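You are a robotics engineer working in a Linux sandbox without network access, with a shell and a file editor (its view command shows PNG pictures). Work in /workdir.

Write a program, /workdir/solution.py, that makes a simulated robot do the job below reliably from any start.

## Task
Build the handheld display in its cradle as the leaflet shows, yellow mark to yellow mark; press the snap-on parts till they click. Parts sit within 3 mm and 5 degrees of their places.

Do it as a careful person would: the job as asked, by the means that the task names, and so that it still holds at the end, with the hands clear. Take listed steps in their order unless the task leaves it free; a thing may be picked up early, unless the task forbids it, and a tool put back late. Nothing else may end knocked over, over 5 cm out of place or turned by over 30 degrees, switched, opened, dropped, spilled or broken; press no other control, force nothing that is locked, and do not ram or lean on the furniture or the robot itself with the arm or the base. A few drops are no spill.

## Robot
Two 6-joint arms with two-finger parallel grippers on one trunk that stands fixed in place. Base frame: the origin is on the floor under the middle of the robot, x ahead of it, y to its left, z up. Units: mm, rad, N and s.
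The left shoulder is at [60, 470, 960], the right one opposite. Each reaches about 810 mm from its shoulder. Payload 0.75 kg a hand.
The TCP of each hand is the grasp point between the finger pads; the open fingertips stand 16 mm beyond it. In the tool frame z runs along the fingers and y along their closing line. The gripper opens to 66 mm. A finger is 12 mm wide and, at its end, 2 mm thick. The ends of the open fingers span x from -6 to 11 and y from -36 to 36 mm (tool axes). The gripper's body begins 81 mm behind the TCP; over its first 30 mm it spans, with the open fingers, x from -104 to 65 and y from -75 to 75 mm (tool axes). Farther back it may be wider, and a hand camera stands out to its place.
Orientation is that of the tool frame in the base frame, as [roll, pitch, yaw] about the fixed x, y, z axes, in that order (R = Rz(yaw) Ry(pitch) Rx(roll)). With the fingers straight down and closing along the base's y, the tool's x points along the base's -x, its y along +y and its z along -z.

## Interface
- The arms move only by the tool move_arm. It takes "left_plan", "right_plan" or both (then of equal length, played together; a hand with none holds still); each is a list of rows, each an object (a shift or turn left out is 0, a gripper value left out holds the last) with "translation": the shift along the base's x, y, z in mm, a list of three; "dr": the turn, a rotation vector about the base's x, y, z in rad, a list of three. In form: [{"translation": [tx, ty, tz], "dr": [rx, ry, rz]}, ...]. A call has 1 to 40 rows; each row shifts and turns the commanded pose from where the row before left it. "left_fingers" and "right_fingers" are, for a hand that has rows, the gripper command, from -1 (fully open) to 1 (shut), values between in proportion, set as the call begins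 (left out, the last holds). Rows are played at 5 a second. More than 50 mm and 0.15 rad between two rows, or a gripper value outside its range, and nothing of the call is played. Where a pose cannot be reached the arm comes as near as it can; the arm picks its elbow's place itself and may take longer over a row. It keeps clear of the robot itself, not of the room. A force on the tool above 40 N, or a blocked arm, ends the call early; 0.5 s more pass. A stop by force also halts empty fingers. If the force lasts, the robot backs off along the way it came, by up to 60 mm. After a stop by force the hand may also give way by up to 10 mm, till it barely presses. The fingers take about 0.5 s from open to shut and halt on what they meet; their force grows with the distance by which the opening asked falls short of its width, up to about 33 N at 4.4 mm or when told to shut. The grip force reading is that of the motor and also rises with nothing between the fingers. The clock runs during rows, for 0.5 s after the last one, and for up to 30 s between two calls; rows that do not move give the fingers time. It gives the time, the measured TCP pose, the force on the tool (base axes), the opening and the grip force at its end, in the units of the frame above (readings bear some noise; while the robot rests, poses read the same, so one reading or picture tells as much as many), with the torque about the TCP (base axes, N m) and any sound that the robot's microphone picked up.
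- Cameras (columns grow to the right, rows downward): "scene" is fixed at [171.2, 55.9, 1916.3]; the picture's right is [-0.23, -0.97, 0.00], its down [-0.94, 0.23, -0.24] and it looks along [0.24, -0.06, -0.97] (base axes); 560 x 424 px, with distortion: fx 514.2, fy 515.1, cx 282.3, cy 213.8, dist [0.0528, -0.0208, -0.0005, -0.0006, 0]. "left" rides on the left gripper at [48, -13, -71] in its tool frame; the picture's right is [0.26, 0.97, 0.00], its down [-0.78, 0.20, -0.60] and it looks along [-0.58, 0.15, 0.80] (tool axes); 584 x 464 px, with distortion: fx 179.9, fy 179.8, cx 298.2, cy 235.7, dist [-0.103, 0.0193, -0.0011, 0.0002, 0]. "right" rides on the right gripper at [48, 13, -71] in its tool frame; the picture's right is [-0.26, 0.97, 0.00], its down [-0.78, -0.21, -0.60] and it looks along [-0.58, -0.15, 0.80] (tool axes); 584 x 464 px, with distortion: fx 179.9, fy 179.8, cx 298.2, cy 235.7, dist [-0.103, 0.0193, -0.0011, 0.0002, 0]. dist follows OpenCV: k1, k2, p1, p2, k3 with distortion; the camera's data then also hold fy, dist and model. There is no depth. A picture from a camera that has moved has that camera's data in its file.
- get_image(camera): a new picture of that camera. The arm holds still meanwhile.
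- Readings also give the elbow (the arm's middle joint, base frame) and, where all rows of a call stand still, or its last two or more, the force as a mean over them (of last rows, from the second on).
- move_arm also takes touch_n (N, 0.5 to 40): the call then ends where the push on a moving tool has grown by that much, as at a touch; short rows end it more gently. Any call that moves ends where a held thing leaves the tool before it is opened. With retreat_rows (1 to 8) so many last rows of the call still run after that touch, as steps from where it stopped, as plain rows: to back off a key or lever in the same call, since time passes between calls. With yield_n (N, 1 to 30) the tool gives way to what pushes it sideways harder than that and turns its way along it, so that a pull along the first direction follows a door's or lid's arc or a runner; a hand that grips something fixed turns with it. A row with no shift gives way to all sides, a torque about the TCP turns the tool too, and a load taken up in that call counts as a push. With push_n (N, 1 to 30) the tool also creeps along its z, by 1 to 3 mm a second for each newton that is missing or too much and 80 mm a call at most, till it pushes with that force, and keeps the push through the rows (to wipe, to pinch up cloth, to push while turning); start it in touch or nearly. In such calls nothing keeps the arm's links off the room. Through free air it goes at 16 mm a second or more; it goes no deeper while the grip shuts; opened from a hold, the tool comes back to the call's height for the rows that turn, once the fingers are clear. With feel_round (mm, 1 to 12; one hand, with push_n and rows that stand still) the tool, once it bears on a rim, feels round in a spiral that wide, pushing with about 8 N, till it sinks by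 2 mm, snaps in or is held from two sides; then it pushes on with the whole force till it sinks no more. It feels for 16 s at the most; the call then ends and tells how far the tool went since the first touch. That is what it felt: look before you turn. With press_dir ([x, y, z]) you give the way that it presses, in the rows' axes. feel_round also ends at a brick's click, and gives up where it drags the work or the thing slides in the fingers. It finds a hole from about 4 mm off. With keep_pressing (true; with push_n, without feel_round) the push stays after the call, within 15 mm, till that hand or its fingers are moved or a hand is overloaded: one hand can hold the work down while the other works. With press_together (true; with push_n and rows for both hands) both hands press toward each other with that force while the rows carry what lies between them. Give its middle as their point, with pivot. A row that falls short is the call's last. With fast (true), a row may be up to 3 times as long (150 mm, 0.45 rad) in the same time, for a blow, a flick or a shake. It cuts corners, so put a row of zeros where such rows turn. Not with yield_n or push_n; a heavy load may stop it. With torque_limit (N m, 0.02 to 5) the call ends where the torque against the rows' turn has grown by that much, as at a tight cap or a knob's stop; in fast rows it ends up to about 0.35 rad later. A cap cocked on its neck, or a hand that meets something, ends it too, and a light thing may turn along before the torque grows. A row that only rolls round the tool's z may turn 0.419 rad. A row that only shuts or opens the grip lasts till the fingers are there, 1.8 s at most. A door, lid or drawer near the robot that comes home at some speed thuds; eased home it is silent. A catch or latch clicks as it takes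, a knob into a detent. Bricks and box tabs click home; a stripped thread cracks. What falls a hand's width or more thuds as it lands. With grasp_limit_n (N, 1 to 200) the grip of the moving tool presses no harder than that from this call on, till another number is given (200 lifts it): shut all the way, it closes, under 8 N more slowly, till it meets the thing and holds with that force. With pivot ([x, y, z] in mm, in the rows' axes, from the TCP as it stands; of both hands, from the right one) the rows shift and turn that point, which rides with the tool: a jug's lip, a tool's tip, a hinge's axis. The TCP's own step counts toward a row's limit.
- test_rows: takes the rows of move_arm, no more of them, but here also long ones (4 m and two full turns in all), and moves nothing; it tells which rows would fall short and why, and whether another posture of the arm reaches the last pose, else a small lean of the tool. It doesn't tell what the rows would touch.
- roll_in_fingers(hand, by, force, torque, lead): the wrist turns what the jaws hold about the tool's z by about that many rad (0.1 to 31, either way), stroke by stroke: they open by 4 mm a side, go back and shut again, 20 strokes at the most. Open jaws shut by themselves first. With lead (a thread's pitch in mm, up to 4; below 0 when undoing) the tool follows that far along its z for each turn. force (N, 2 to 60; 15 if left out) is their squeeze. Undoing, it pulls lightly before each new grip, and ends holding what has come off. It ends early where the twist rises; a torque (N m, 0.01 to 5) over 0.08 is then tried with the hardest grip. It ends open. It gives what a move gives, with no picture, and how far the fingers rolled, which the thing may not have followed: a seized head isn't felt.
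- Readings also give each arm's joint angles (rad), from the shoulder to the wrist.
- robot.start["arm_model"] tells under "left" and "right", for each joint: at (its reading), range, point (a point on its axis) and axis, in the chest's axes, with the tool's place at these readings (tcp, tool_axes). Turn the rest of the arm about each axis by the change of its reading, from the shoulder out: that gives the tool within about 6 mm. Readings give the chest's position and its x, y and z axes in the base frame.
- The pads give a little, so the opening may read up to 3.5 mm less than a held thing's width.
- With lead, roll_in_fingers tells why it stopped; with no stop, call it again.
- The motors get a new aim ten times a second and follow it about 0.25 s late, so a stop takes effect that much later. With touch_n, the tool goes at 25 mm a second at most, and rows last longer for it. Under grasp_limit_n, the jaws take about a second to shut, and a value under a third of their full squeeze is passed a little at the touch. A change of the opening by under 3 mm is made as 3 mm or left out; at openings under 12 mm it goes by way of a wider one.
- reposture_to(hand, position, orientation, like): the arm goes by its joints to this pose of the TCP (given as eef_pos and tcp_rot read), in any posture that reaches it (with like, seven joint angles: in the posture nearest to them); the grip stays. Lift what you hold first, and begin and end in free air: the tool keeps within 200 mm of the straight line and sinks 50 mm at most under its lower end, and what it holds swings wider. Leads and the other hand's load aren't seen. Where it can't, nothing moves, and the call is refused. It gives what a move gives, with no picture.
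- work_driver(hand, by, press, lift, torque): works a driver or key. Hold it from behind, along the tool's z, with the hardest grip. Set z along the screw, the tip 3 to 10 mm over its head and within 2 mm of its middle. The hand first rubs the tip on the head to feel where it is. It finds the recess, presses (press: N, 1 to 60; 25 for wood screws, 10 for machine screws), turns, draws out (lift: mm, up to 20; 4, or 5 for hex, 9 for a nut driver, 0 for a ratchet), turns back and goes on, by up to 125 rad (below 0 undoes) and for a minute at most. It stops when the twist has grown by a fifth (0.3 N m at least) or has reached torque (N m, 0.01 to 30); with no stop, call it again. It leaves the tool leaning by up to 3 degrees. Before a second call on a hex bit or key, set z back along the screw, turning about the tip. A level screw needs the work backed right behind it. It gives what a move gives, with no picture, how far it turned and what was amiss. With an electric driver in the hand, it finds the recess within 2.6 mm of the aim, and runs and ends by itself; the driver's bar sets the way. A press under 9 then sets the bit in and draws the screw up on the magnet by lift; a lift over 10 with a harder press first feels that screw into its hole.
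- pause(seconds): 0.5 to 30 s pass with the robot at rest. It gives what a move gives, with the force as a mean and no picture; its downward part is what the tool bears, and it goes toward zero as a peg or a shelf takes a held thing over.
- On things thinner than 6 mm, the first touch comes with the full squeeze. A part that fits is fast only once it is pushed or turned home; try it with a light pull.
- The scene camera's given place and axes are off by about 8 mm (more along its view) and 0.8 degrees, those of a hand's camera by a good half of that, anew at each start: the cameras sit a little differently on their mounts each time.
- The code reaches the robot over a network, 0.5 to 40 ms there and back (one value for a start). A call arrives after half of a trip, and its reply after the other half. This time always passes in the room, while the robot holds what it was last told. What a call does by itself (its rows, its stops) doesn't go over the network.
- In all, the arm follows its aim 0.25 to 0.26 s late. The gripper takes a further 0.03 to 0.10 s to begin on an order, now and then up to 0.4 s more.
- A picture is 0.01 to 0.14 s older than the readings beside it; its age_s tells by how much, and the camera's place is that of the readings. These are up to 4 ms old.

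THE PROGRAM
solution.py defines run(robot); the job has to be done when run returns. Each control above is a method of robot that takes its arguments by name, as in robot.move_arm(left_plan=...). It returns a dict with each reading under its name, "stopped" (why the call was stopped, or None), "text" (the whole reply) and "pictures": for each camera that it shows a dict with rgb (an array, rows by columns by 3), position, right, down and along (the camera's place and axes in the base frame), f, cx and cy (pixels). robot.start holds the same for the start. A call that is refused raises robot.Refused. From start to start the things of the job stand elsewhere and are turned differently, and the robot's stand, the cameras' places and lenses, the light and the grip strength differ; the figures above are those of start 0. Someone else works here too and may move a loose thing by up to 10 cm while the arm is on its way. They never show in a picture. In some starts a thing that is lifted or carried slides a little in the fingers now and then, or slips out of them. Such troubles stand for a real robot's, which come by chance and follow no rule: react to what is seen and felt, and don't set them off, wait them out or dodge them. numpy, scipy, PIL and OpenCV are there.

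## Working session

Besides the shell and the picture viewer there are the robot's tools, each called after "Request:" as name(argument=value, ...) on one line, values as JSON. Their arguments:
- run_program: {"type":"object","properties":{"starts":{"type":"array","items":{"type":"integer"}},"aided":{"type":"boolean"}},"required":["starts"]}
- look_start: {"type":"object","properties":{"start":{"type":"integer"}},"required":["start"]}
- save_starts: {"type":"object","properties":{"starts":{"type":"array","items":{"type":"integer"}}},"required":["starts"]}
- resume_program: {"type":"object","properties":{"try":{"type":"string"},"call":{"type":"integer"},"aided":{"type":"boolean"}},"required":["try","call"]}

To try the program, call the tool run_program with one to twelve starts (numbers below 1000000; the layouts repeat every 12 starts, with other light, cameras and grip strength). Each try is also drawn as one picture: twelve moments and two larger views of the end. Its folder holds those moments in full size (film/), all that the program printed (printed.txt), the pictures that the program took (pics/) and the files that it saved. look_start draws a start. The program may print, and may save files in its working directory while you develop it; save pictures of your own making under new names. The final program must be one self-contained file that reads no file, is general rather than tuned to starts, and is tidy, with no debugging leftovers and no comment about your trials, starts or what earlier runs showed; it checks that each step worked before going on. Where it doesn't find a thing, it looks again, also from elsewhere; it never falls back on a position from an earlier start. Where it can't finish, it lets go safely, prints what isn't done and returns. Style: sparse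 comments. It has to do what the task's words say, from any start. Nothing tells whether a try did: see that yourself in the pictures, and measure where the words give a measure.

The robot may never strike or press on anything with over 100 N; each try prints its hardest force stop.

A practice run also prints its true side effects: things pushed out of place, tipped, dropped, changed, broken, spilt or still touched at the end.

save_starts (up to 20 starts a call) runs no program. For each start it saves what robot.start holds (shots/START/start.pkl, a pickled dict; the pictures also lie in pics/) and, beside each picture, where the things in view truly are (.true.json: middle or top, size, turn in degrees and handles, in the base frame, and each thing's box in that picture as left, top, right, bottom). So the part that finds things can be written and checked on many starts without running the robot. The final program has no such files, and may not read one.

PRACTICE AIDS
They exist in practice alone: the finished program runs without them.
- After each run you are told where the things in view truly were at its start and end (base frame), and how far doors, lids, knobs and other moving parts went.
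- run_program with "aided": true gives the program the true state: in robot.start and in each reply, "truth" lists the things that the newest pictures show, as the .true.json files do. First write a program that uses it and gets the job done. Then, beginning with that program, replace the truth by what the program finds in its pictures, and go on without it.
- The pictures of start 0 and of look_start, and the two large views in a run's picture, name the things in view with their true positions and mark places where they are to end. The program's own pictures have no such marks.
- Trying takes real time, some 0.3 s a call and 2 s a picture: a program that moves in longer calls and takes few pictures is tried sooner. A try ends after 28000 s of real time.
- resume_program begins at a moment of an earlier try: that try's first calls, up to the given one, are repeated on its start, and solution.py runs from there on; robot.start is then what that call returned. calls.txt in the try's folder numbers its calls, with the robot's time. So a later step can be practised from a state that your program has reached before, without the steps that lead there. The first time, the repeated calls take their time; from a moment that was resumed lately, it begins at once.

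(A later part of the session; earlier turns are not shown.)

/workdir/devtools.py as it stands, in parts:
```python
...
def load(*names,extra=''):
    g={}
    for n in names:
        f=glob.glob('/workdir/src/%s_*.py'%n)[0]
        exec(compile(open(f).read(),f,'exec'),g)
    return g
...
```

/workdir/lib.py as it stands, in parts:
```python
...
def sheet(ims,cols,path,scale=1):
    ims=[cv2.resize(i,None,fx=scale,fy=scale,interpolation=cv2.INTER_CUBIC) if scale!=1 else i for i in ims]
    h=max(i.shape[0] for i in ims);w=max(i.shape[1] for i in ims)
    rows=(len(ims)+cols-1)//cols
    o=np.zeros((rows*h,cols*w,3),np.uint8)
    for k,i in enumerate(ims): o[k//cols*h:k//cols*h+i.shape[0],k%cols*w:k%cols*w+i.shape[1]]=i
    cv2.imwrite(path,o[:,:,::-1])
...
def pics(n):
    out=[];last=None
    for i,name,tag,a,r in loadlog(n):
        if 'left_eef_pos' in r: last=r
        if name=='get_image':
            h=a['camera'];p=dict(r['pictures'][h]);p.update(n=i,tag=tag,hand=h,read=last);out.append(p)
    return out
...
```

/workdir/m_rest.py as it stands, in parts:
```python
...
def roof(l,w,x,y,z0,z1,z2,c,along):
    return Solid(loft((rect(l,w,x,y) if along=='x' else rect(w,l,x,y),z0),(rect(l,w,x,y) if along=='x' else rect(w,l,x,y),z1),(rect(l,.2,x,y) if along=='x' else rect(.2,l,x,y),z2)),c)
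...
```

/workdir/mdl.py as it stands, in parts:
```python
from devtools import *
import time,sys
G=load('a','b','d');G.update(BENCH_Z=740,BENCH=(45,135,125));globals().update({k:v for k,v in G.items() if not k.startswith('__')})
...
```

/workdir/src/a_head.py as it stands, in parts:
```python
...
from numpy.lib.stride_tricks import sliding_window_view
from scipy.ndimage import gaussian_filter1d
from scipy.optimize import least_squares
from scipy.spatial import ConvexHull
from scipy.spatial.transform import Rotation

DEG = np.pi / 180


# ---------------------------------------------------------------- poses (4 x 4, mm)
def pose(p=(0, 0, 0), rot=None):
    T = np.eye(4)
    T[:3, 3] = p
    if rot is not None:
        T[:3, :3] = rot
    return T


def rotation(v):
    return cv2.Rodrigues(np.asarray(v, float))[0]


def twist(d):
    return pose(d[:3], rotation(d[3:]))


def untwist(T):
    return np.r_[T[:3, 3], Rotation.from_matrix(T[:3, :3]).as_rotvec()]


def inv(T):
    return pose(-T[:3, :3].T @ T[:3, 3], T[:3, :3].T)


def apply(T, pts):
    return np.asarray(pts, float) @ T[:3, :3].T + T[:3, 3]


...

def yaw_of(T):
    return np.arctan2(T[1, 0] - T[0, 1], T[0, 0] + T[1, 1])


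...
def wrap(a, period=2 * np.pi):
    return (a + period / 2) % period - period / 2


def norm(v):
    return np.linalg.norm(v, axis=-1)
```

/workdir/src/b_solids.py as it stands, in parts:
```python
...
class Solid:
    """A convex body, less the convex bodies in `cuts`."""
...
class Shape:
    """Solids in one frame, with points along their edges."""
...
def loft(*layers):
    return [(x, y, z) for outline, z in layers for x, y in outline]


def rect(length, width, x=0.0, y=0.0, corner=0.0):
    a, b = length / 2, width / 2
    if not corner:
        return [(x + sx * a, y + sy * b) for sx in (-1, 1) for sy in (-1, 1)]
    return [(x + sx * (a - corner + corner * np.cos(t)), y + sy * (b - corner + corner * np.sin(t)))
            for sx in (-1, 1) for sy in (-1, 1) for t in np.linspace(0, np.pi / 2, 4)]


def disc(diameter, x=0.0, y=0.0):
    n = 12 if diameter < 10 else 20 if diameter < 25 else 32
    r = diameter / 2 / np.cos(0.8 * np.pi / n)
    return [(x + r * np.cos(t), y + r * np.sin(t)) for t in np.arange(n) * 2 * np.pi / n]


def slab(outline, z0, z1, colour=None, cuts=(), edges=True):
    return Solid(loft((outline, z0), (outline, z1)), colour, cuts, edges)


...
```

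View /workdir/start0/pics/000_scene.png

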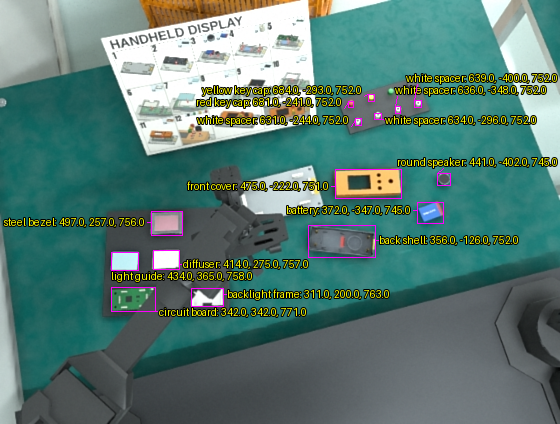

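```bash
cd /workdir; python3 - <<'E'
from lib import *
P=pics(8)
sheet([P[i]['rgb'] for i in (7,3,6,33,35,43)],3,'tmp/a.png')
import json,glob
for s in range(12):
    things={}
    for f in glob.glob(f'shots/{s}/pics/*.true.json'):
        d=json.load(open(f))
        if s==0 and 'scene' in f: print(json.dumps(d)[:900])
        for t in (d if isinstance(d,list) else d.get('things',d.get('truth'))):
            things[(t['name'],tuple(t.get('middle',t.get('top'))[:2]))]=t
    print(s,' '.join('%s(%d,%d,%s)'%(k[0].split()[-1][:4] if 'cap' not in k[0] else k[0][:3],*k[1],t.get('turn',t.get('turn_deg'))) for k,t in sorted(things.items())))
E
ls runs/003_start0/pics | head -40
```

```text
{"time_s": 0.0, "things": [{"name": "back shell", "centre": [356.0, -126.0, 752.0], "size": [150.0, 58.0, 24.0], "yaw": -111.0, "tilt": 0, "foot_top_z": [740.0, 764.0], "box": [308, 225, 375, 257]}, {"name": "round speaker", "centre": [441.0, -402.0, 745.0], "size": [28.0, 28.0, 10.0], "yaw": -122.0, "tilt": 0, "foot_top_z": [740.0, 750.0], "box": [437, 173, 450, 185]}, {"name": "white spacer", "centre": [631.0, -244.0, 752.0], "size": [12.0, 12.0, 13.0], "yaw": -87.0, "tilt": 0, "foot_top_z": [746.0, 759.0], "box": [355, 118, 361, 125]}, {"name": "white spacer", "centre": [634.0, -296.0, 752.0], "size": [12.0, 12.0, 13.0], "yaw": -87.0, "tilt": 0, "foot_top_z": [746.0, 759.0], "box": [374, 113, 381, 119]}, {"name": "white spacer", "centre": [636.0, -348.0, 752.0], "size": [12.0, 12.0, 13.0], "yaw": -87.0, "tilt": 0, "foot_top_z": [746.0, 759.0], "box": [395, 106, 400, 113]}, {"name": "w
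000_left.json
000_left.png
000_right.json
000_right.png
000_scene.json
000_scene.png
002_left.json
002_left.png
004_left.json
004_left.png
007_left.json
007_left.png
009_left.json
009_left.png
014_right.json
014_right.png
016_right.json
016_right.png
018_right.json
018_right.png
021_scene.json
021_scene.pngTraceback (most recent call last):
  File "<stdin>", line 11, in <module>
TypeError: 'NoneType' object is not subscriptable
```

View /workdir/tmp/a.png

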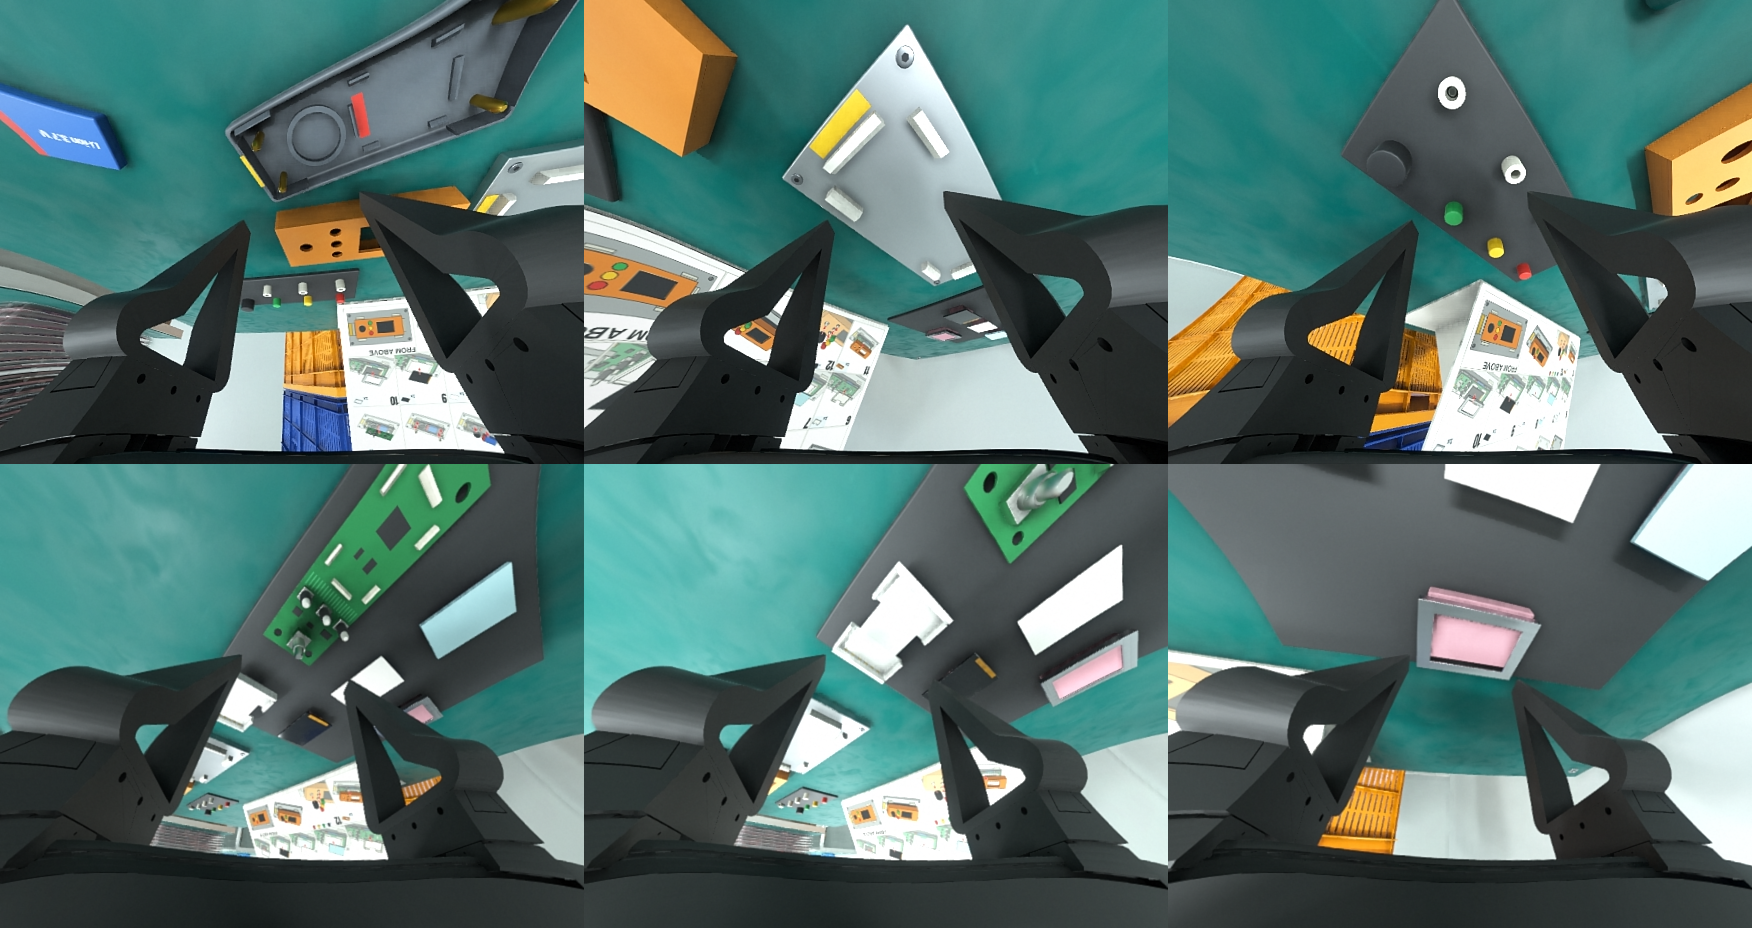

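```bash
cd /workdir; python3 - <<'E'
import json,glob,pickle
L={}
for s in range(32):
    things={}
    for f in glob.glob(f'shots/{s}/pics/*.true.json'):
        d=json.load(open(f))
        for t in d['things']:
            things[(t['name'],tuple(t['centre'][:2]))]=t
    L.setdefault(s%12,{}).update(things)
    if s>=12 and s<16: print(s,' '.join('%s(%d,%d,%d)'%(k[0].split()[-1][:4] if 'cap' not in k[0] else k[0][:3],*k[1],t['yaw']) for k,t in sorted(things.items()))[:200])
for s,things in L.items():
    print(s,' '.join('%s(%d,%d,%d)'%(k[0].split()[-1][:4] if 'cap' not in k[0] else k[0][:3],*k[1],t['yaw']) for k,t in sorted(things.items())))
pickle.dump(L,open('tmp/layouts.pkl','wb'))
print({k[0]:(t['size'],t['foot_top_z']) for th in L.values() for k,t in th.items()})
from lib import *
ims=[cv2.imread(f'runs/003_start0/pics/{n}.png')[:,:,::-1] for n in ('002_left','004_left','014_right','016_right')]
sheet(ims,2,'tmp/a.png',1.6)
E
```

```text
Traceback (most recent call last):
  File "<stdin>", line 10, in <module>
  File "<stdin>", line 10, in <genexpr>
KeyError: 'yaw'
```

View /workdir/tmp/a.png

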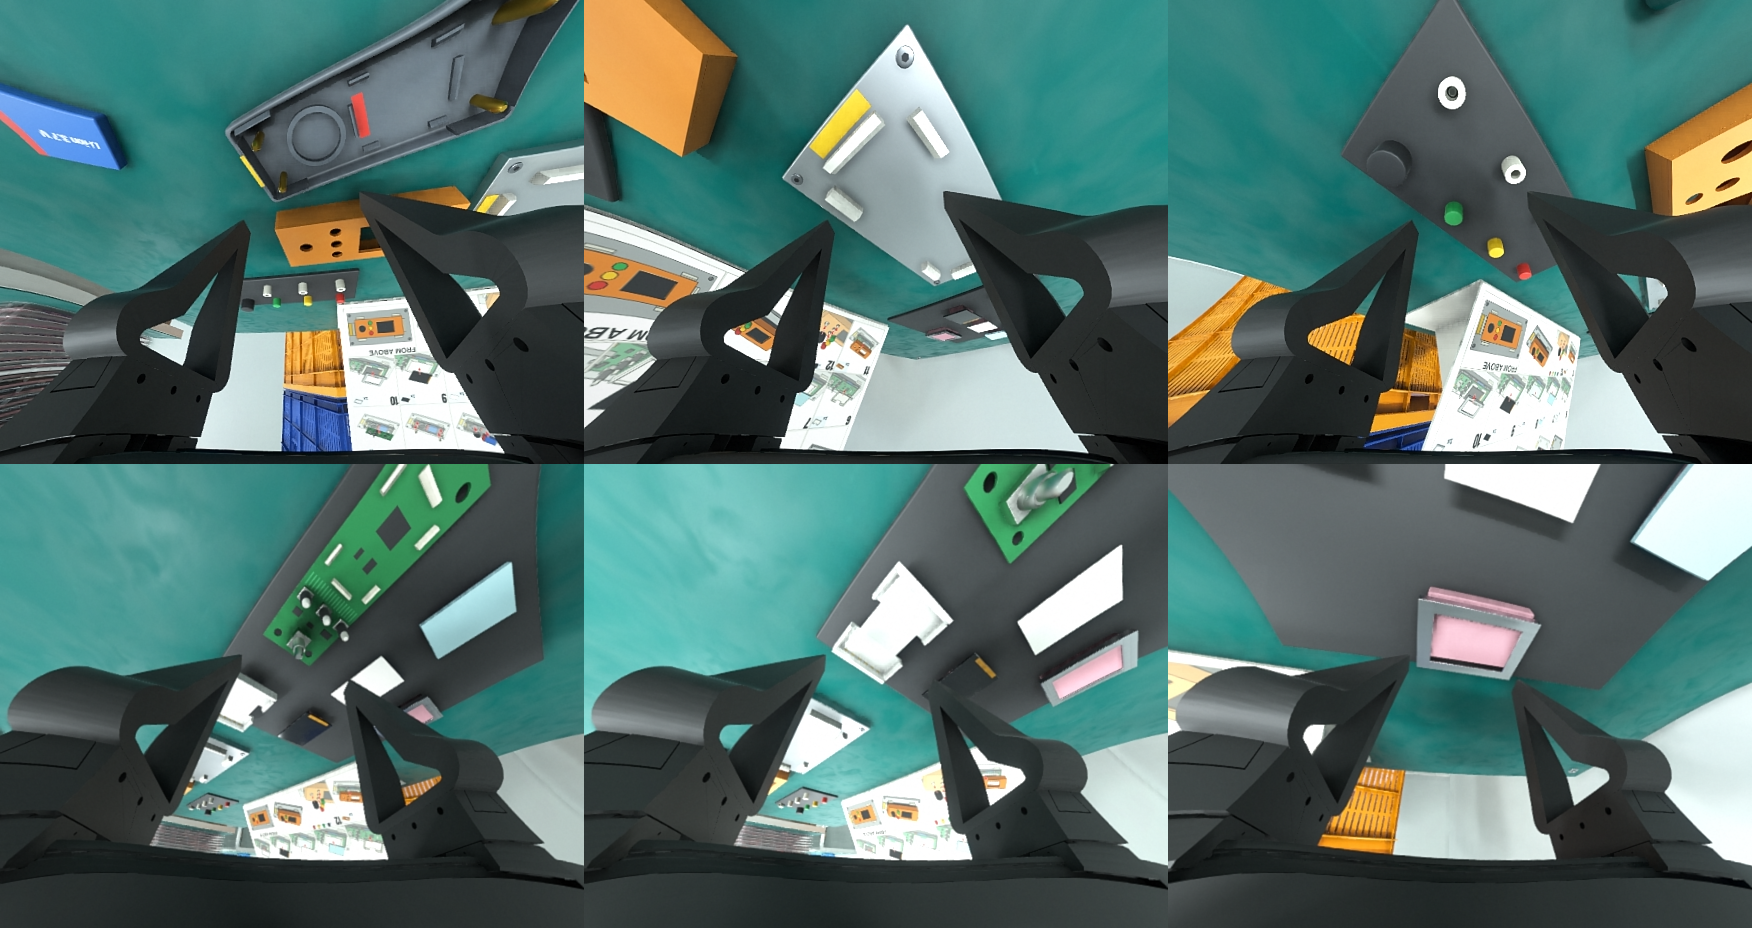

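```bash
cd /workdir; python3 - <<'E'
import json,glob,pickle
L={}
for s in range(32):
    things={}
    for f in glob.glob(f'shots/{s}/pics/*.true.json'):
        d=json.load(open(f))
        for t in d['things']:
            things[(t['name'],tuple(t['centre'][:2]))]=t
    L.setdefault(s%12,{}).update(things)
for s,things in L.items():
    print(s,' '.join('%s(%d,%d,%d)'%(k[0].split()[-1][:4] if 'cap' not in k[0] else k[0][:3],*k[1],t.get('yaw',0)) for k,t in sorted(things.items())))
pickle.dump(L,open('tmp/layouts.pkl','wb'))
print({k[0]:(t.get('size'),t.get('foot_top_z')) for th in L.values() for k,t in th.items()})
from lib import *
ims=[cv2.imread(f'runs/003_start0/pics/{n}.png')[:,:,::-1] for n in ('002_left','004_left','014_right','016_right')]
sheet(ims,2,'tmp/a.png',1.6)
E
```

```text
0 shel(356,-126,-111) fram(311,200,-102) batt(372,-347,-84) batt(373,-347,-84) scal(335,-910,90) scre(395,185,-99) bla(689,-397,-87) boar(342,342,-100) diff(414,275,-102) modu(650,-896,-99) cove(475,-222,-102) guid(434,365,-105) hold(414,275,-102) red(681,-241,-87) spea(441,-402,-122) key(409,-968,0) beze(497,257,-102) key(409,-852,0) spac(631,-244,-87) spac(634,-296,-87) spac(636,-348,-87) spac(639,-400,-87) yel(684,-293,-87)
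1 shel(367,-188,-75) fram(436,198,-76) batt(462,-358,-94) scre(518,221,-73) boar(401,339,-74) diff(496,311,-76) cove(525,-208,-97) gre(684,-317,-86) guid(474,400,-79) red(677,-213,-86) spea(514,-385,-105) beze(578,331,-76) spac(628,-217,-86) spac(631,-269,-86) spac(634,-320,-86) spac(637,-372,-86) yel(681,-265,-86)
2 shel(398,-261,-73) shel(398,-260,-73) fram(439,206,-73) batt(456,-430,-109) scre(520,233,-70) boar(398,345,-71) diff(494,321,-73) diff(494,322,-73) cove(517,-217,-70) gre(666,-359,-87) guid(467,410,-76) guid(468,410,-76) red(661,-255,-87) spea(557,-339,-88) beze(575,346,-73) spac(611,-258,-87) spac(614,-310,-87) spac(614,-309,-87) spac(616,-361,-87) spac(617,-361,-87) spac(619,-413,-87) yel(664,-307,-87)
3 shel(368,-240,-99) fram(389,272,-111) batt(378,-370,-73) scre(470,245,-108) boar(440,408,-109) diff(502,331,-111) cove(519,-223,-104) guid(534,417,-114) red(664,-239,-89) spea(489,-441,-77) beze(582,301,-111) spac(614,-240,-89) spac(615,-292,-89) spac(616,-344,-89) spac(617,-396,-89) yel(665,-291,-89)
4 shel(411,-209,-76) fram(479,195,-88) fram(479,196,-88) batt(383,-392,-115) batt(383,-391,-115) scre(564,201,-85) boar(474,340,-86) diff(561,293,-88) cove(543,-231,-90) cove(543,-230,-90) guid(558,385,-91) red(662,-226,-90) spea(517,-355,-91) spea(518,-354,-91) beze(646,295,-88) beze(646,296,-88) spac(612,-382,-90) spac(612,-330,-90) spac(612,-278,-90) spac(612,-226,-90) yel(662,-278,-90)
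5 shel(442,-231,-78) fram(350,157,-90) batt(329,-398,-119) scre(435,159,-87) boar(351,302,-88) diff(435,251,-90) cove(535,-235,-88) guid(436,343,-93) red(662,-241,-74) spea(434,-431,-93) beze(520,250,-90) spac(614,-255,-74) spac(628,-305,-74) spac(643,-355,-74) spac(658,-405,-74) yel(676,-291,-74)
6 shel(423,-239,-105) fram(490,207,-67) batt(444,-396,-76) scal(335,-910,90) scre(567,244,-64) boar(432,340,-65) diff(530,328,-67) modu(646,-1013,82) modu(650,-897,-99) cove(525,-284,-94) gre(672,-330,-88) guid(494,413,-70) hold(530,328,-67) red(669,-226,-88) spea(503,-395,-77) key(409,-968,0) beze(608,362,-67) key(409,-852,0) spac(619,-227,-88) spac(621,-279,-88) spac(622,-331,-88) spac(624,-383,-88) yel(671,-278,-88)
7 shel(341,-216,-102) fram(454,182,-89) batt(405,-356,-64) scre(539,186,-86) boar(453,327,-87) diff(538,278,-89) cove(520,-218,-96) gre(660,-332,-93) guid(537,370,-92) red(665,-228,-93) spea(490,-365,-57) beze(623,279,-89) spac(608,-382,-93) spac(610,-330,-93) spac(613,-278,-93) spac(616,-226,-93) yel(663,-280,-93)
8 shel(326,-147,-111) fram(454,171,-96) batt(341,-297,-64) scre(539,165,-93) boar(470,315,-94) diff(549,256,-96) cove(489,-227,-111) guid(559,347,-99) red(674,-225,-90) spea(508,-358,-127) beze(633,247,-96) spac(624,-381,-90) spac(624,-329,-90) spac(624,-277,-90) spac(624,-225,-90) yel(674,-277,-90)
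9 shel(425,-260,-81) fram(425,221,-76) batt(399,-431,-84) scre(506,244,-73) boar(390,362,-74) diff(485,334,-76) cove(525,-249,-80) gre(679,-288,-105) guid(463,423,-79) red(705,-188,-105) spea(477,-400,-72) beze(567,354,-76) spac(617,-326,-105) spac(630,-276,-105) spac(644,-225,-105) spac(657,-175,-105) yel(692,-238,-105)
10 shel(367,-185,-56) fram(430,226,-103) batt(407,-392,-117) scre(514,210,-100) bla(671,-384,-92) boar(463,367,-101) diff(535,299,-103) cove(534,-234,-104) gre(673,-332,-92) guid(555,389,-106) red(677,-229,-92) spea(494,-400,-90) beze(617,280,-103) spac(621,-383,-92) spac(623,-331,-92) spac(625,-279,-92) spac(627,-227,-92) yel(675,-281,-92)
11 shel(355,-150,-124) fram(475,180,-88) batt(324,-403,-81) scre(560,186,-85) boar(470,325,-86) diff(557,278,-88) cove(500,-218,-81) gre(658,-352,-89) guid(554,370,-91) red(655,-248,-89) spea(424,-415,-124) beze(642,281,-88) spac(605,-249,-89) spac(607,-301,-89) spac(608,-353,-89) spac(609,-405,-89) yel(657,-300,-89)
{'back shell': ([150.0, 58.0, 24.0], [740.0, 764.0]), 'round speaker': ([28.0, 28.0, 10.0], [740.0, 750.0]), 'white spacer': ([12.0, 12.0, 13.0], [746.0, 759.0]), 'circuit board': ([137.0, 46.0, 29.0], [757.0, 786.0]), 'light guide': ([58.0, 40.0, 3.0], [757.0, 760.0]), 'diffuser': ([58.0, 40.0, 1.0], [757.0, 758.0]), 'black screen': ([58.0, 40.0, 2.0], [757.0, 759.0]), 'battery': ([50.0, 34.0, 10.0], [740.0, 750.0]), 'backlight frame': ([68.0, 46.0, 12.0], [757.0, 769.0]), 'steel bezel': ([72.0, 50.0, 5.0], [753.0, 758.0]), 'front cover': ([150.0, 58.0, 22.0], [740.0, 762.0]), 'red key cap': ([13.0, 13.0, 12.0], [746.0, 758.0]), 'yellow key cap': ([13.0, 13.0, 12.0], [746.0, 758.0]), 'black wheel cap': ([22.0, 22.0, 16.0], [746.0, 762.0]), 'tare key': (None, None), 'bench scale': ([170.0, 200.0, 36.0], [760.0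, 796.0]), 'scale power key': (None, None), 'panel holder': ([284.0, 244.0, 17.0], [740.0, 757.0]), 'finished display module': ([84.0, 60.0, 2.0], [967.0, 970.0]), 'green key cap': ([13.0, 13.0, 12.0], [746.0, 758.0])}
```

View /workdir/tmp/a.png

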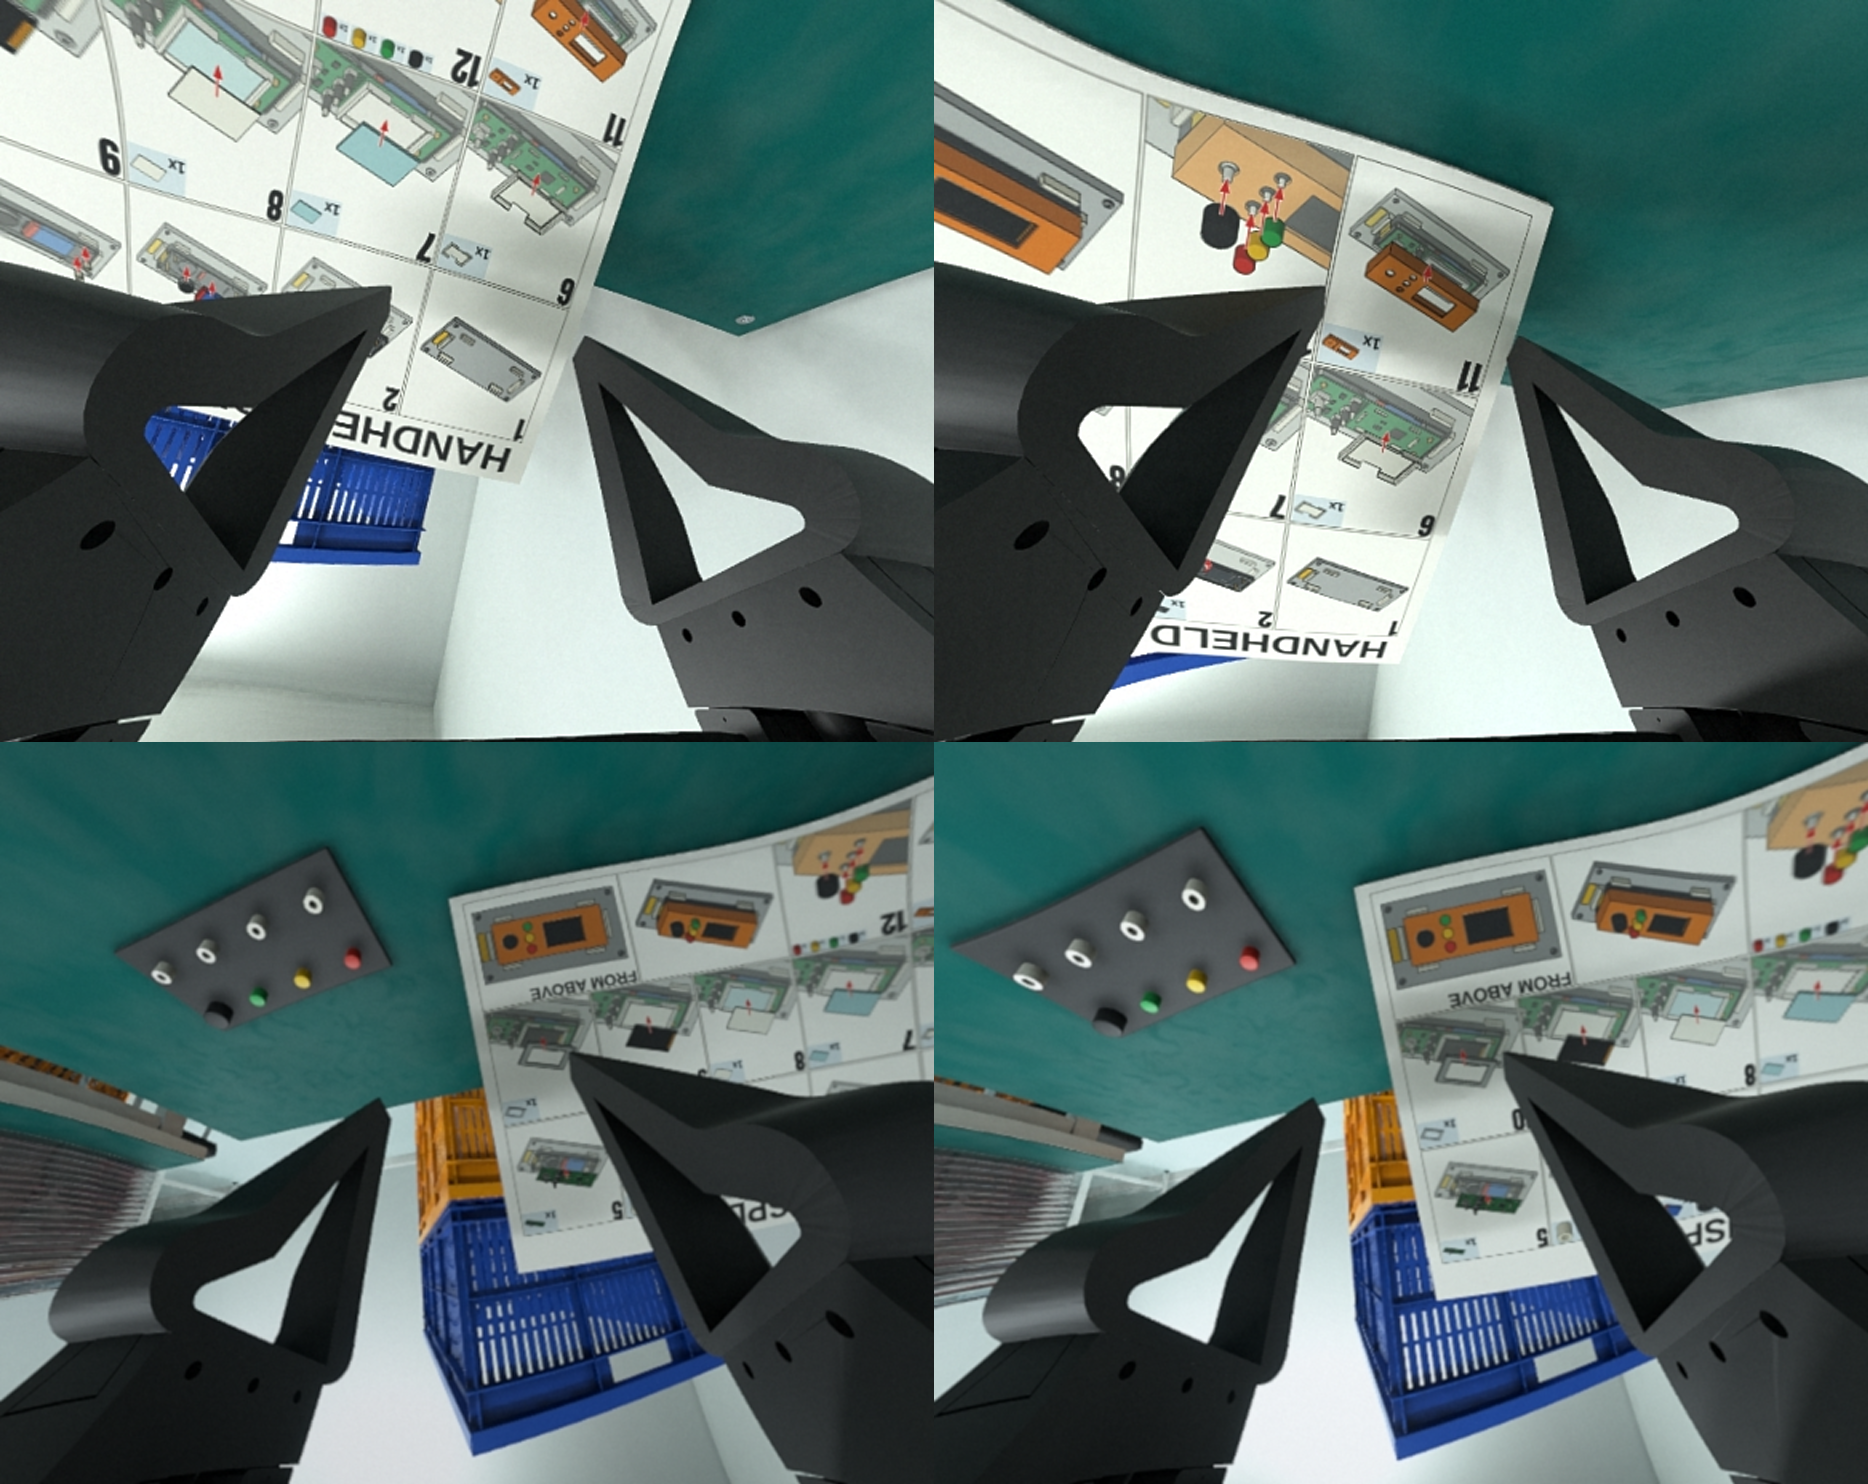

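```bash
cd /workdir; cat > src/c_parts.py <<'E'
# ---------------------------------------------------------------- the parts (x towards the yellow end, foot at z = 0)

BENCH_Z = 740.0
BENCH, FOAM, PINK = (45, 135, 125), (68, 68, 73), (240, 170, 190)
WHITE, YELLOW, RED, BLACK = (245, 245, 240), (230, 200, 48), (235, 72, 70), (15, 15, 15)
SIDES = (-1, 1)
POSTS = [(60 * i, 15 * j) for i in SIDES for j in SIDES]


def guide(length, width, x, y, z0, z1, z2):
    """A white bar with a roof."""
    ridge = rect(length, 0.2, x, y) if length > width else rect(0.2, width, x, y)
    return Solid(loft((rect(length, width, x, y), z0), (rect(length, width, x, y), z1), (ridge, z2)), WHITE)


def cradle_shape():
    return Shape([slab(rect(196.4, 103.5), 0, 8.4, (180, 190, 195)), slab(rect(10, 40, 91.2), 8.4, 8.6, YELLOW),
                  *(guide(7, 43.5, 79.6 * i, 0, 8.4, 13.8, 18.8) for i in SIDES),
                  *(guide(27, 7, 57 * i, 33.15 * j, 8.4, 13.8, 18.8) for i in SIDES for j in SIDES),
                  *(slab(disc(8.3, 90.5 * i, 44.3 * j), 8.4, 8.7, (110, 115, 120)) for i in SIDES for j in SIDES)])


def shell_shape():
    grey, dark = (105, 113, 122), (70, 76, 85)
    return Shape([
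        slab(rect(150, 57.7, corner=4), 0.5, 12.8, grey, [slab(rect(144.4, 52, corner=1.5), 3.1, 12.81)]),
        slab(disc(35, 30.2), 3.1, 6.5, (95, 105, 115), [slab(disc(29.4, 30.2), 3.09, 6.51, dark)]),
        slab(rect(6.2, 24.3, 2.2), 3.1, 3.2, RED), slab(rect(3, 24, 74), 8, 14.4, YELLOW),
        *(Solid(loft((disc(4.7, *p), 3.1), (disc(4.7, *p), 21.5), (disc(3, *p), 24)), (105, 90, 25)) for p in POSTS),
        *(slab(rect(2.3, 18, x), 3.1, 5.3, grey) for x in (7, -46.8)),
        *(slab(rect(10, 2.3, x, 18.9 * j), 3.1, 5.3, grey) for x in (0, -40) for j in SIDES),
        *(slab(rect(1.7, 44.5, 71.5 * i), 3.1, 15.2, dark) for i in SIDES),
        *(slab(rect(23.7, 1.7, 58 * i, 25.1 * j), 3.1, 15.2, dark) for i in SIDES for j in SIDES)])


def board_shape():
    steel = (185, 190, 190)
    keys = [body for y in (-16, 0, 16) for body in (
        slab(rect(8, 8, 27, y), 1.6, 7.5, steel), slab(disc(6.6, 27, y), 7.5, 19.7, (45, 45, 48)),
        slab(disc(4.5, 27, y), 19.7, 24.4, WHITE))]
    return Shape([
        slab(rect(137, 46), 0, 1.6, (50, 160, 90), [slab(disc(5.6, *p), -0.01, 1.61) for p in POSTS]),
        *(guide(2.7, 16, x, 0, 1.6, 4, 6.2) for x in (-50.3, 10.3)),
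        *(guide(12, 2.7, x, 17.5 * j, 1.6, 4, 6.2) for x in (-40, 0) for j in SIDES),
        slab(rect(14, 14, -30), 1.6, 1.7, (75, 75, 80)), *keys, slab(rect(14, 12, 54), 1.6, 9.3, steel),
        slab(disc(8.5, 54), 9.3, 19.2, (110, 140, 130)), slab(disc(4.4, 54), 19.2, 28.6, (150, 160, 160))])


def frame_shape():
    notches = [slab(rect(21.4, 6.72, 0, 19.65 * j), 3.19, 11.81) for j in SIDES]
    return Shape([slab(rect(68, 46), 3.2, 11.8, WHITE, [slab(rect(59.2, 41.2), 5.5, 11.81), *notches]),
                  slab(rect(56, 31), 0, 3.2, WHITE)])


def bezel_shape():
    return Shape([slab(rect(72.4, 50.4), 4, 5, (135, 150, 155), [slab(rect(54, 35), 3.99, 5.01)]),
                  slab(rect(72.4, 50.4), 0, 4, (80, 85, 90), [slab(rect(70, 48), -0.01, 4.01)])])


def cover_shape():
    holes = [disc(11.6, 54), rect(54, 35, -20), *(disc(9.6, 27, y) for y in (-16, 0, 16))]
    return Shape([slab(rect(150, 58), 0, 22, (240, 165, 70), [
        *(slab(hole, 19.9, 22.01) for hole in holes), slab(rect(145, 53), -0.01, 20, (90, 60, 30), edges=False)])])


def finger_shape(side):
    def across(x, z):
        return [(x, side * (-0.1 + (16 - z) * 0.0918), z), (x, side * (1.94 + (16 - z) * 0.405), z)]

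    wedge = [p for x, z in ((4.3, 16), (-5.4, 16), (16.1, -40), (14, -50), (-28.2, -50)) for p in across(x, z)]
    knuckle = [(x, side * y, z) for x, z in disc(18.3, 14.6, -49.8) for y in (6.5, 24.9 - (z + 49.8) / 10)]
    heel = [(x, side * y, z) for y in (6.5, 25)
            for x, z in ((-28.2, -50), (-29.6, -54.5), (-27, -57), (-21, -58.8), (14, -58.8), (14, -50))]
    root = [(x, side * y, z) for x in (-22, 14) for y in (6.7, 26) for z in (-55, -85)]
    return Shape([Solid(wedge, BLACK), Solid(knuckle, BLACK), Solid(heel, BLACK, edges=False),
                  Solid(root, BLACK, edges=False)], 1.5)


def cap_shape(colour):
    return Shape([slab(disc(12.8), 0, 12, colour)], 1.5)


SHAPES = {
    "cradle": cradle_shape(),
    "shell": shell_shape(),
    "speaker": Shape([slab(disc(27.7), 0, 9.9, (120, 150, 150)), slab(disc(25), 9.9, 10, (60, 62, 66))]),
    "battery": Shape([slab(rect(44, 33.5, -2.8), 0, 9.8, (60, 120, 230)), slab(rect(5.6, 33.5, 22), 0, 9.8, RED)]),
    "spacer": Shape([slab(disc(12), 0, 13, WHITE, [slab(disc(5.5), -0.01, 13.01, (110, 110, 110))])], 1.5),
    "board": board_shape(),
    "frame": frame_shape(),
    "light guide": Shape([slab(rect(58, 40), 0, 3, (190, 230, 245))]),
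    "diffuser": Shape([slab(rect(58, 40), 0, 1, WHITE)]),
    "screen": Shape([slab(rect(58, 40), 0, 2, (25, 28, 32)), slab(rect(4.2, 28.4, -26.9), 2, 2.2, (215, 160, 50))]),
    "bezel": bezel_shape(),
    "cover": cover_shape(),
    "red cap": cap_shape(RED),
    "yellow cap": cap_shape(YELLOW),
    "green cap": cap_shape((60, 190, 100)),
    "knob": Shape([slab(disc(21.5), 0, 15.9, (35, 37, 42)), slab(disc(21.4), 15.9, 16, (52, 54, 60))], 1.5),
}
FINGERS = [finger_shape(side) for side in SIDES]
E
cat > src/e_belief.py <<'E'
# ---------------------------------------------------------------- what is known

def adjoint(T):
    """Carries a twist from the frame T to the frame that T is given in."""
    R, (x, y, z) = T[:3, :3], T[:3, 3]
    return np.block([[R, np.array([[0, -z, y], [z, 0, -x], [-y, x, 0]]) @ R], [np.zeros((3, 3)), R]])


def root(covariance):
    values, vectors = np.linalg.eigh(covariance)
    return vectors * np.sqrt(np.maximum(values, 0))


class Belief:
    """One Kalman filter over the errors of both arms and of every thing's pose."""

    def __init__(self):
        self.P, self.members = np.zeros((0, 0)), []

    def join(self, member, sigmas):
        n = len(self.P)
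        self.P = block_diag(self.P, np.diag(np.square(sigmas)))
        self.members.append(member)
        return slice(n, len(self.P))

    def rows(self, *blocks):
        H = np.zeros((len(blocks[0][1]), len(self.P)))
        for slot, block in blocks:
            H[:, slot] += block
        return H

    def loosen(self, slot, sigmas):
        self.P[slot, slot] += np.diag(np.square(sigmas))

    def rewrite(self, slot, H):
        """The errors in `slot` become H times the present errors."""
        self.P[slot] = H @ self.P
        self.P[:, slot] = self.P @ H.T

    def update(self, H, miss, noise):
        gain = np.linalg.solve(H @ self.P @ H.T + noise, H @ self.P).T
        change = gain @ miss
        self.P -= gain @ H @ self.P
        self.P = (self.P + self.P.T) / 2
        for member in self.members:
            member.correct(change[member.slot])
E
cat > src/f_arm.py <<'E'
# ---------------------------------------------------------------- one arm

class Trouble(Exception):
    """A step did not work."""


class Arm:
    """An arm with its calibration. Joint angles `q` are as the motors read; poses are of the true fingers."""
    # joint offsets, shoulder and elbow sag, base twist, tool twist, and a twist that only holds near by
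    DOUBT = np.r_[[0.04] * 6, 0.01, 0.01, [3] * 3, [0.008] * 3, [1] * 3, [0.005] * 3, [0.35] * 3, [0.0015] * 3]
    LONGEST = 597

    def __init__(self, robot, side, belief):
        self.robot, self.side, self.belief = robot, side, belief
        self.sign = 1 if side == "left" else -1
        model, chest = robot.start["arm_model"][side], np.array(robot.start["chest position"])
        self.real = [i for i, (low, high) in enumerate(model["range"]) if high > low]
        self.zero, self.range, points, axes = (np.array(model[k])[self.real] for k in ("at", "range", "point", "axis"))
        self.points, self.axes = points + chest, axes / norm(axes)[:, None]
        self.tool = pose(model["tcp"] + chest, Rotation.from_matrix(np.transpose(model["tool_axes"])).as_matrix())
        s = self.sign
        lens = [[0.2565 * s, -0.775, -0.577], [0.9665, 0.206 * s, 0.153 * s], [0, -0.597, 0.802]]
        self.nominal_mount = self.mount = pose((48.3, -13 * s, -71.1), Rotation.from_matrix(lens).as_matrix())
        self.errors, self.slot = np.zeros(len(self.DOUBT)), belief.join(self, self.DOUBT)
        # each joint trails its command by the middle of a friction band, less or plus its half width
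        self.band = np.array([[0, 23, 4.5, -1.5, 0.5, 0.5], [4, 19, 9.5, 3.5, 5.5, 4.5]]).T / 1000
        self.band_doubt = np.array([np.diag([b, w]) ** 2 for b, w in np.array([[1, 5, 4, 2, 3, 1], [1, 4, 3, 2, 2, 2]]).T / 1000])
        self.command, self.held, self.sounds = None, None, ""
        self.read(robot.start)
        self.last_look = self.hand()

    def correct(self, change):
        self.errors += change

    def chain(self, q):
        """The tool pose that the robot reckons with, and its Jacobian."""
        T, centres, axes = np.eye(4), np.empty((6, 3)), np.empty((6, 3))
        for i, angle in enumerate(q - self.zero):
            centres[i], axes[i] = apply(T, self.points[i]), T[:3, :3] @ self.axes[i]
            R = rotation(self.axes[i] * angle)
            T = T @ pose(self.points[i] - R @ self.points[i], R)
        T = T @ self.tool
        return T, np.c_[np.cross(axes, T[:3, 3] - centres), axes].T

    def hand(self, q=None, errors=None):
        q, e = self.q if q is None else q, self.errors if errors is None else errors
        sag = np.r_[0, e[6] * (np.sin(q[1]) - 0.7), e[7] * (np.sin(q[1] + q[2]) - 1), 0, 0, 0]
        base = pose(self.points[1])
        return base @ twist(e[8:14]) @ inv(base) @ self.chain(q + e[:6] + sag)[0] @ twist(e[14:20]) @ twist(e[20:])

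    def sensitivity(self, frame):
        """The twist in `frame`, as it rides with the hand, for each of the arm's errors."""
        T = self.hand()
        steps = np.diag(self.DOUBT) * 1e-3
        J = np.array([untwist(inv(T) @ self.hand(errors=self.errors + d)) / d.sum() for d in steps]).T
        return adjoint(inv(frame) @ T) @ J

    def joints(self, goal, seed, model=None):
        q = np.array(seed, float)
        for _ in range(40):
            T, J = self.chain(q)
            miss = gap(model(q) if model else T, goal)
            if np.abs(miss * LEVER).max() < 0.005:
                return q
            J = J * LEVER[:, None]
            step = np.linalg.solve(J.T @ J + 25 * np.eye(6), J.T @ (miss * LEVER))
            q += step * min(1, 0.5 / np.abs(step).max())
            q[2] = max(q[2], 0.25)
        return None

    def solve(self, goal):
        """Joint angles well within the arm's limits that put the fingers at `goal`, or None."""
        wrist = apply(goal, (0, 0, -200)) - self.points[1]
        if norm(wrist) > self.LONGEST + 15:
            return None
        waist = -self.sign * np.arctan2(wrist[1], wrist[0])
        roll = wrap(waist + self.sign * np.arctan2(-goal[1, 0], -goal[0, 0]))
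        q = self.joints(goal, (waist, 0.5, 1.1, 0, 1.4, roll), self.hand)
        if q is None:
            return None
        q = wrap(q)
        wrist = apply(self.chain(q)[0], (0, 0, -200)) - self.points[1]
        within = (q > self.range[:, 0] + 0.015) & (q < self.range[:, 1] - 0.015)
        return q if within.all() and norm(wrist) < self.LONGEST else None

    def read(self, reply):
        T = pose(reply[self.side + "_eef_pos"], Rotation.from_euler("xyz", reply[self.side + "_tcp_rot"]).as_matrix())
        angles = np.array(reply[self.side + "_joint angles"])[self.real]
        q = self.joints(T, angles)
        self.q = angles if q is None else q
        self.opening = reply[self.side + "_gripper_width"]
        self.force = np.array(reply[self.side + "_contact_force"])
        self.reply = reply

    def take_control(self, q):
        """Goes to `q` in free air, after which the robot's commanded pose is known."""
        T = self.chain(q - self.band[:, 0])[0]
        like = np.zeros(7)
        like[self.real] = q
        self.read(self.robot.reposture_to(hand=self.side, position=T[:3, 3].tolist(), like=like.tolist(),
                                          orientation=Rotation.from_matrix(T[:3, :3]).as_euler("xyz").tolist()))
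        self.command = q - self.band[:, 0]

    def send(self, commands, **options):
        rows, T = [], self.chain(self.command)[0]
        for q in commands:
            step, T = gap(T, self.chain(q)[0]), self.chain(q)[0]
            count = int(max(norm(step[:3]) / 49, norm(step[3:]) / 0.148)) + 1
            rows += [{"translation": (step[:3] / count).tolist(), "dr": (step[3:] / count).tolist()}] * count
        for i in range(0, len(rows), 40):
            self.read(self.robot.move_arm(**{self.side + "_plan": rows[i:i + 40]}, **options))
            if self.reply["stopped"]:
                print(self.side, "stopped:", self.reply["stopped"])
                self.take_control(self.q)
                return False
        self.command = commands[-1]
        return True

    def follow(self, path, learn=True, relax=0.7, hold=2, **options):
        """Drives through the joint angles in `path`, taking up each joint's friction first."""
        path = np.vstack([self.q, path])
        steps = np.diff(path, axis=0)
        way = np.sign(steps) * (np.abs(steps).sum(0) > [3e-4, 3e-4, 5e-4, 1e-3, 1e-3, 1e-3])
        middle, half = self.band.T
        commands = path - middle + half * np.vstack([way[0], way])
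        if not self.send([*commands, *[commands[-1]] * hold, commands[-1] - relax * half * way[-1]], **options):
            return False
        travel = np.abs(steps).sum(0)
        for j in range(6):
            P = self.band_doubt[j]
            P += np.diag(np.square(half[j] * np.array([0.5, 0.25]))) * (0.02 + min(travel[1:3].max() + travel[j], 1))
            if learn and way[-1, j]:
                h = np.array([1, -way[-1, j]])
                gain = P @ h / (h @ P @ h + 0.0006 ** 2)
                self.band[j] += gain * (self.q[j] - commands[-1, j] - h @ self.band[j])
                self.band[j, 1] = max(self.band[j, 1], 0.001)
                P -= np.outer(gain, h @ P)
        return True

    def move(self, goal, pace=30, **options):
        """Moves the fingers to `goal`, at `pace` mm a row, their height changing evenly."""
        q, start = self.solve(goal), self.hand()
        if q is None:
            raise Trouble("a pose is out of reach")
        count = int(1.4 * max(norm(gap(start, goal)[:3]) / pace, np.abs(q - self.q).max() / 0.1)) + 1
        path = []
        for s in (1 - np.cos(np.arange(1, count + 1) * np.pi / count)) / 2:
            between = self.q + s * (q - self.q)
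            if count > 3:
                rise = start[2, 3] + s * (goal[2, 3] - start[2, 3]) - self.hand(between)[2, 3]
                J = self.chain(between)[1]
                bend = np.array([0, 1, 0, 0, -1, 0])
                between = between + bend * rise / (J[2] @ bend)
            path.append(between)
        return self.follow(path, **options)

    def fingers(self):
        T = self.hand()
        return [(shape, T @ pose((0, side * self.opening / 2, 0))) for side, shape in zip(SIDES, FINGERS)]

    def set_opening(self, opening, rows=3, **options):
        options[self.side + "_fingers"] = float(np.clip(1 - opening / 33, -1, 1))
        return self.send([self.command] * rows, **options)
E
python3 - <<'E'
import re
s=open('/workdir/src/a_head.py').read()
s=s.replace("from scipy.ndimage","from scipy.linalg import block_diag\nfrom scipy.ndimage").replace("from scipy.optimize import least_squares\n","")
s=s.replace("DEG = np.pi / 180\n","DEG = np.pi / 180\nLEVER = np.array([1, 1, 1, 150, 150, 150])\n")
s=s.replace("def inv(T):",'''def gap(A, B):
    """The shift and the turn from A to B, in the base's axes."""
    return np.r_[B[:3, 3] - A[:3, 3], Rotation.from_matrix(B[:3, :3] @ A[:3, :3].T).as_rotvec()]


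def inv(T):''')
s=s.replace("def yaw_of(T):",'''def leaning(heading, lean):
    """Tool axes with the camera's side towards `heading` and the fingers leaning that way by `lean`."""
    return rotation((0, 0, heading)) @ rotation((0, np.pi - lean, 0)) @ rotation((0, 0, np.pi))


def yaw_of(T):''')
open('/workdir/src/a_head.py','w').write(s)
E
sed -i 's/^import time,sys/import time,sys\nfrom scipy.optimize import least_squares/' mdl.py
cat > t1.py <<'E'
from devtools import *
import time
t=time.time();G=load('a','b','c','d','e','f');globals().update({k:v for k,v in G.items() if not k.startswith('__')});print(time.time()-t)
np.set_printoptions(precision=3,suppress=True,linewidth=200)
class R: start=pickle.load(open('shots/0/start.pkl','rb'))
def toolR(az,tilt): return Rot.from_euler('z',az+180,degrees=True).as_matrix()@Rot.from_euler('y',tilt,degrees=True).as_matrix()@np.diag([-1.,1,-1])
print(np.abs(toolR(70,25)-leaning(70*DEG,25*DEG)).max())
B=Belief()
for h,s in(('left',1),('right',-1)):
    a=Arm(R,h,B)
    for p,az,tl in(((500,-10,775),90,25),((500,-10,850),90,25),((646,-296,770),92,25),((705,-188,760),36,36),((356,-126,760),56,25),((350,-400,1000),90,0),((350,-400,1000),180,0),((400,-300,950),45,0)):
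        t=time.time();q=a.solve(pose((p[0],-s*p[1],p[2]),leaning(-s*az*DEG,tl*DEG)));print(h,p,az,tl,q,'%.3f'%(time.time()-t))
E
python3 t1.py
```

```text
0.20334959030151367
2.220446049250313e-16
left (500, -10, 775) 90 25 [0.706 1.084 0.798 0.392 1.002 2.106] 0.005
left (500, -10, 850) 90 25 [0.706 0.98  0.748 0.361 1.145 2.171] 0.004
left (646, -296, 770) 92 25 None 0.005
left (705, -188, 760) 36 36 None 0.004
left (356, -126, 760) 56 25 [0.833 0.527 2.021 0.363 0.172 2.652] 0.005
left (350, -400, 1000) 90 0 [ 0.236 -0.177  1.97   0.001  1.348  1.806] 0.004
left (350, -400, 1000) 180 0 [ 0.236 -0.176  1.97   0.     1.349  0.236] 0.004
left (400, -300, 950) 45 0 [0.463 0.128 1.783 0.    1.229 2.819] 0.003
right (500, -10, 775) 90 25 [0.706 1.085 0.795 0.392 1.003 2.107] 0.004
right (500, -10, 850) 90 25 [0.706 0.981 0.745 0.361 1.147 2.171] 0.004
right (646, -296, 770) 92 25 None 0.004
right (705, -188, 760) 36 36 None 0.004
right (356, -126, 760) 56 25 [0.833 0.526 2.02  0.362 0.173 2.653] 0.005
right (350, -400, 1000) 90 0 [ 0.237 -0.176  1.969  0.001  1.348  1.807] 0.004
right (350, -400, 1000) 180 0 [ 0.237 -0.176  1.969  0.     1.349  0.236] 0.004
right (400, -300, 950) 45 0 [0.464 0.129 1.782 0.    1.23  2.819] 0.003
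```

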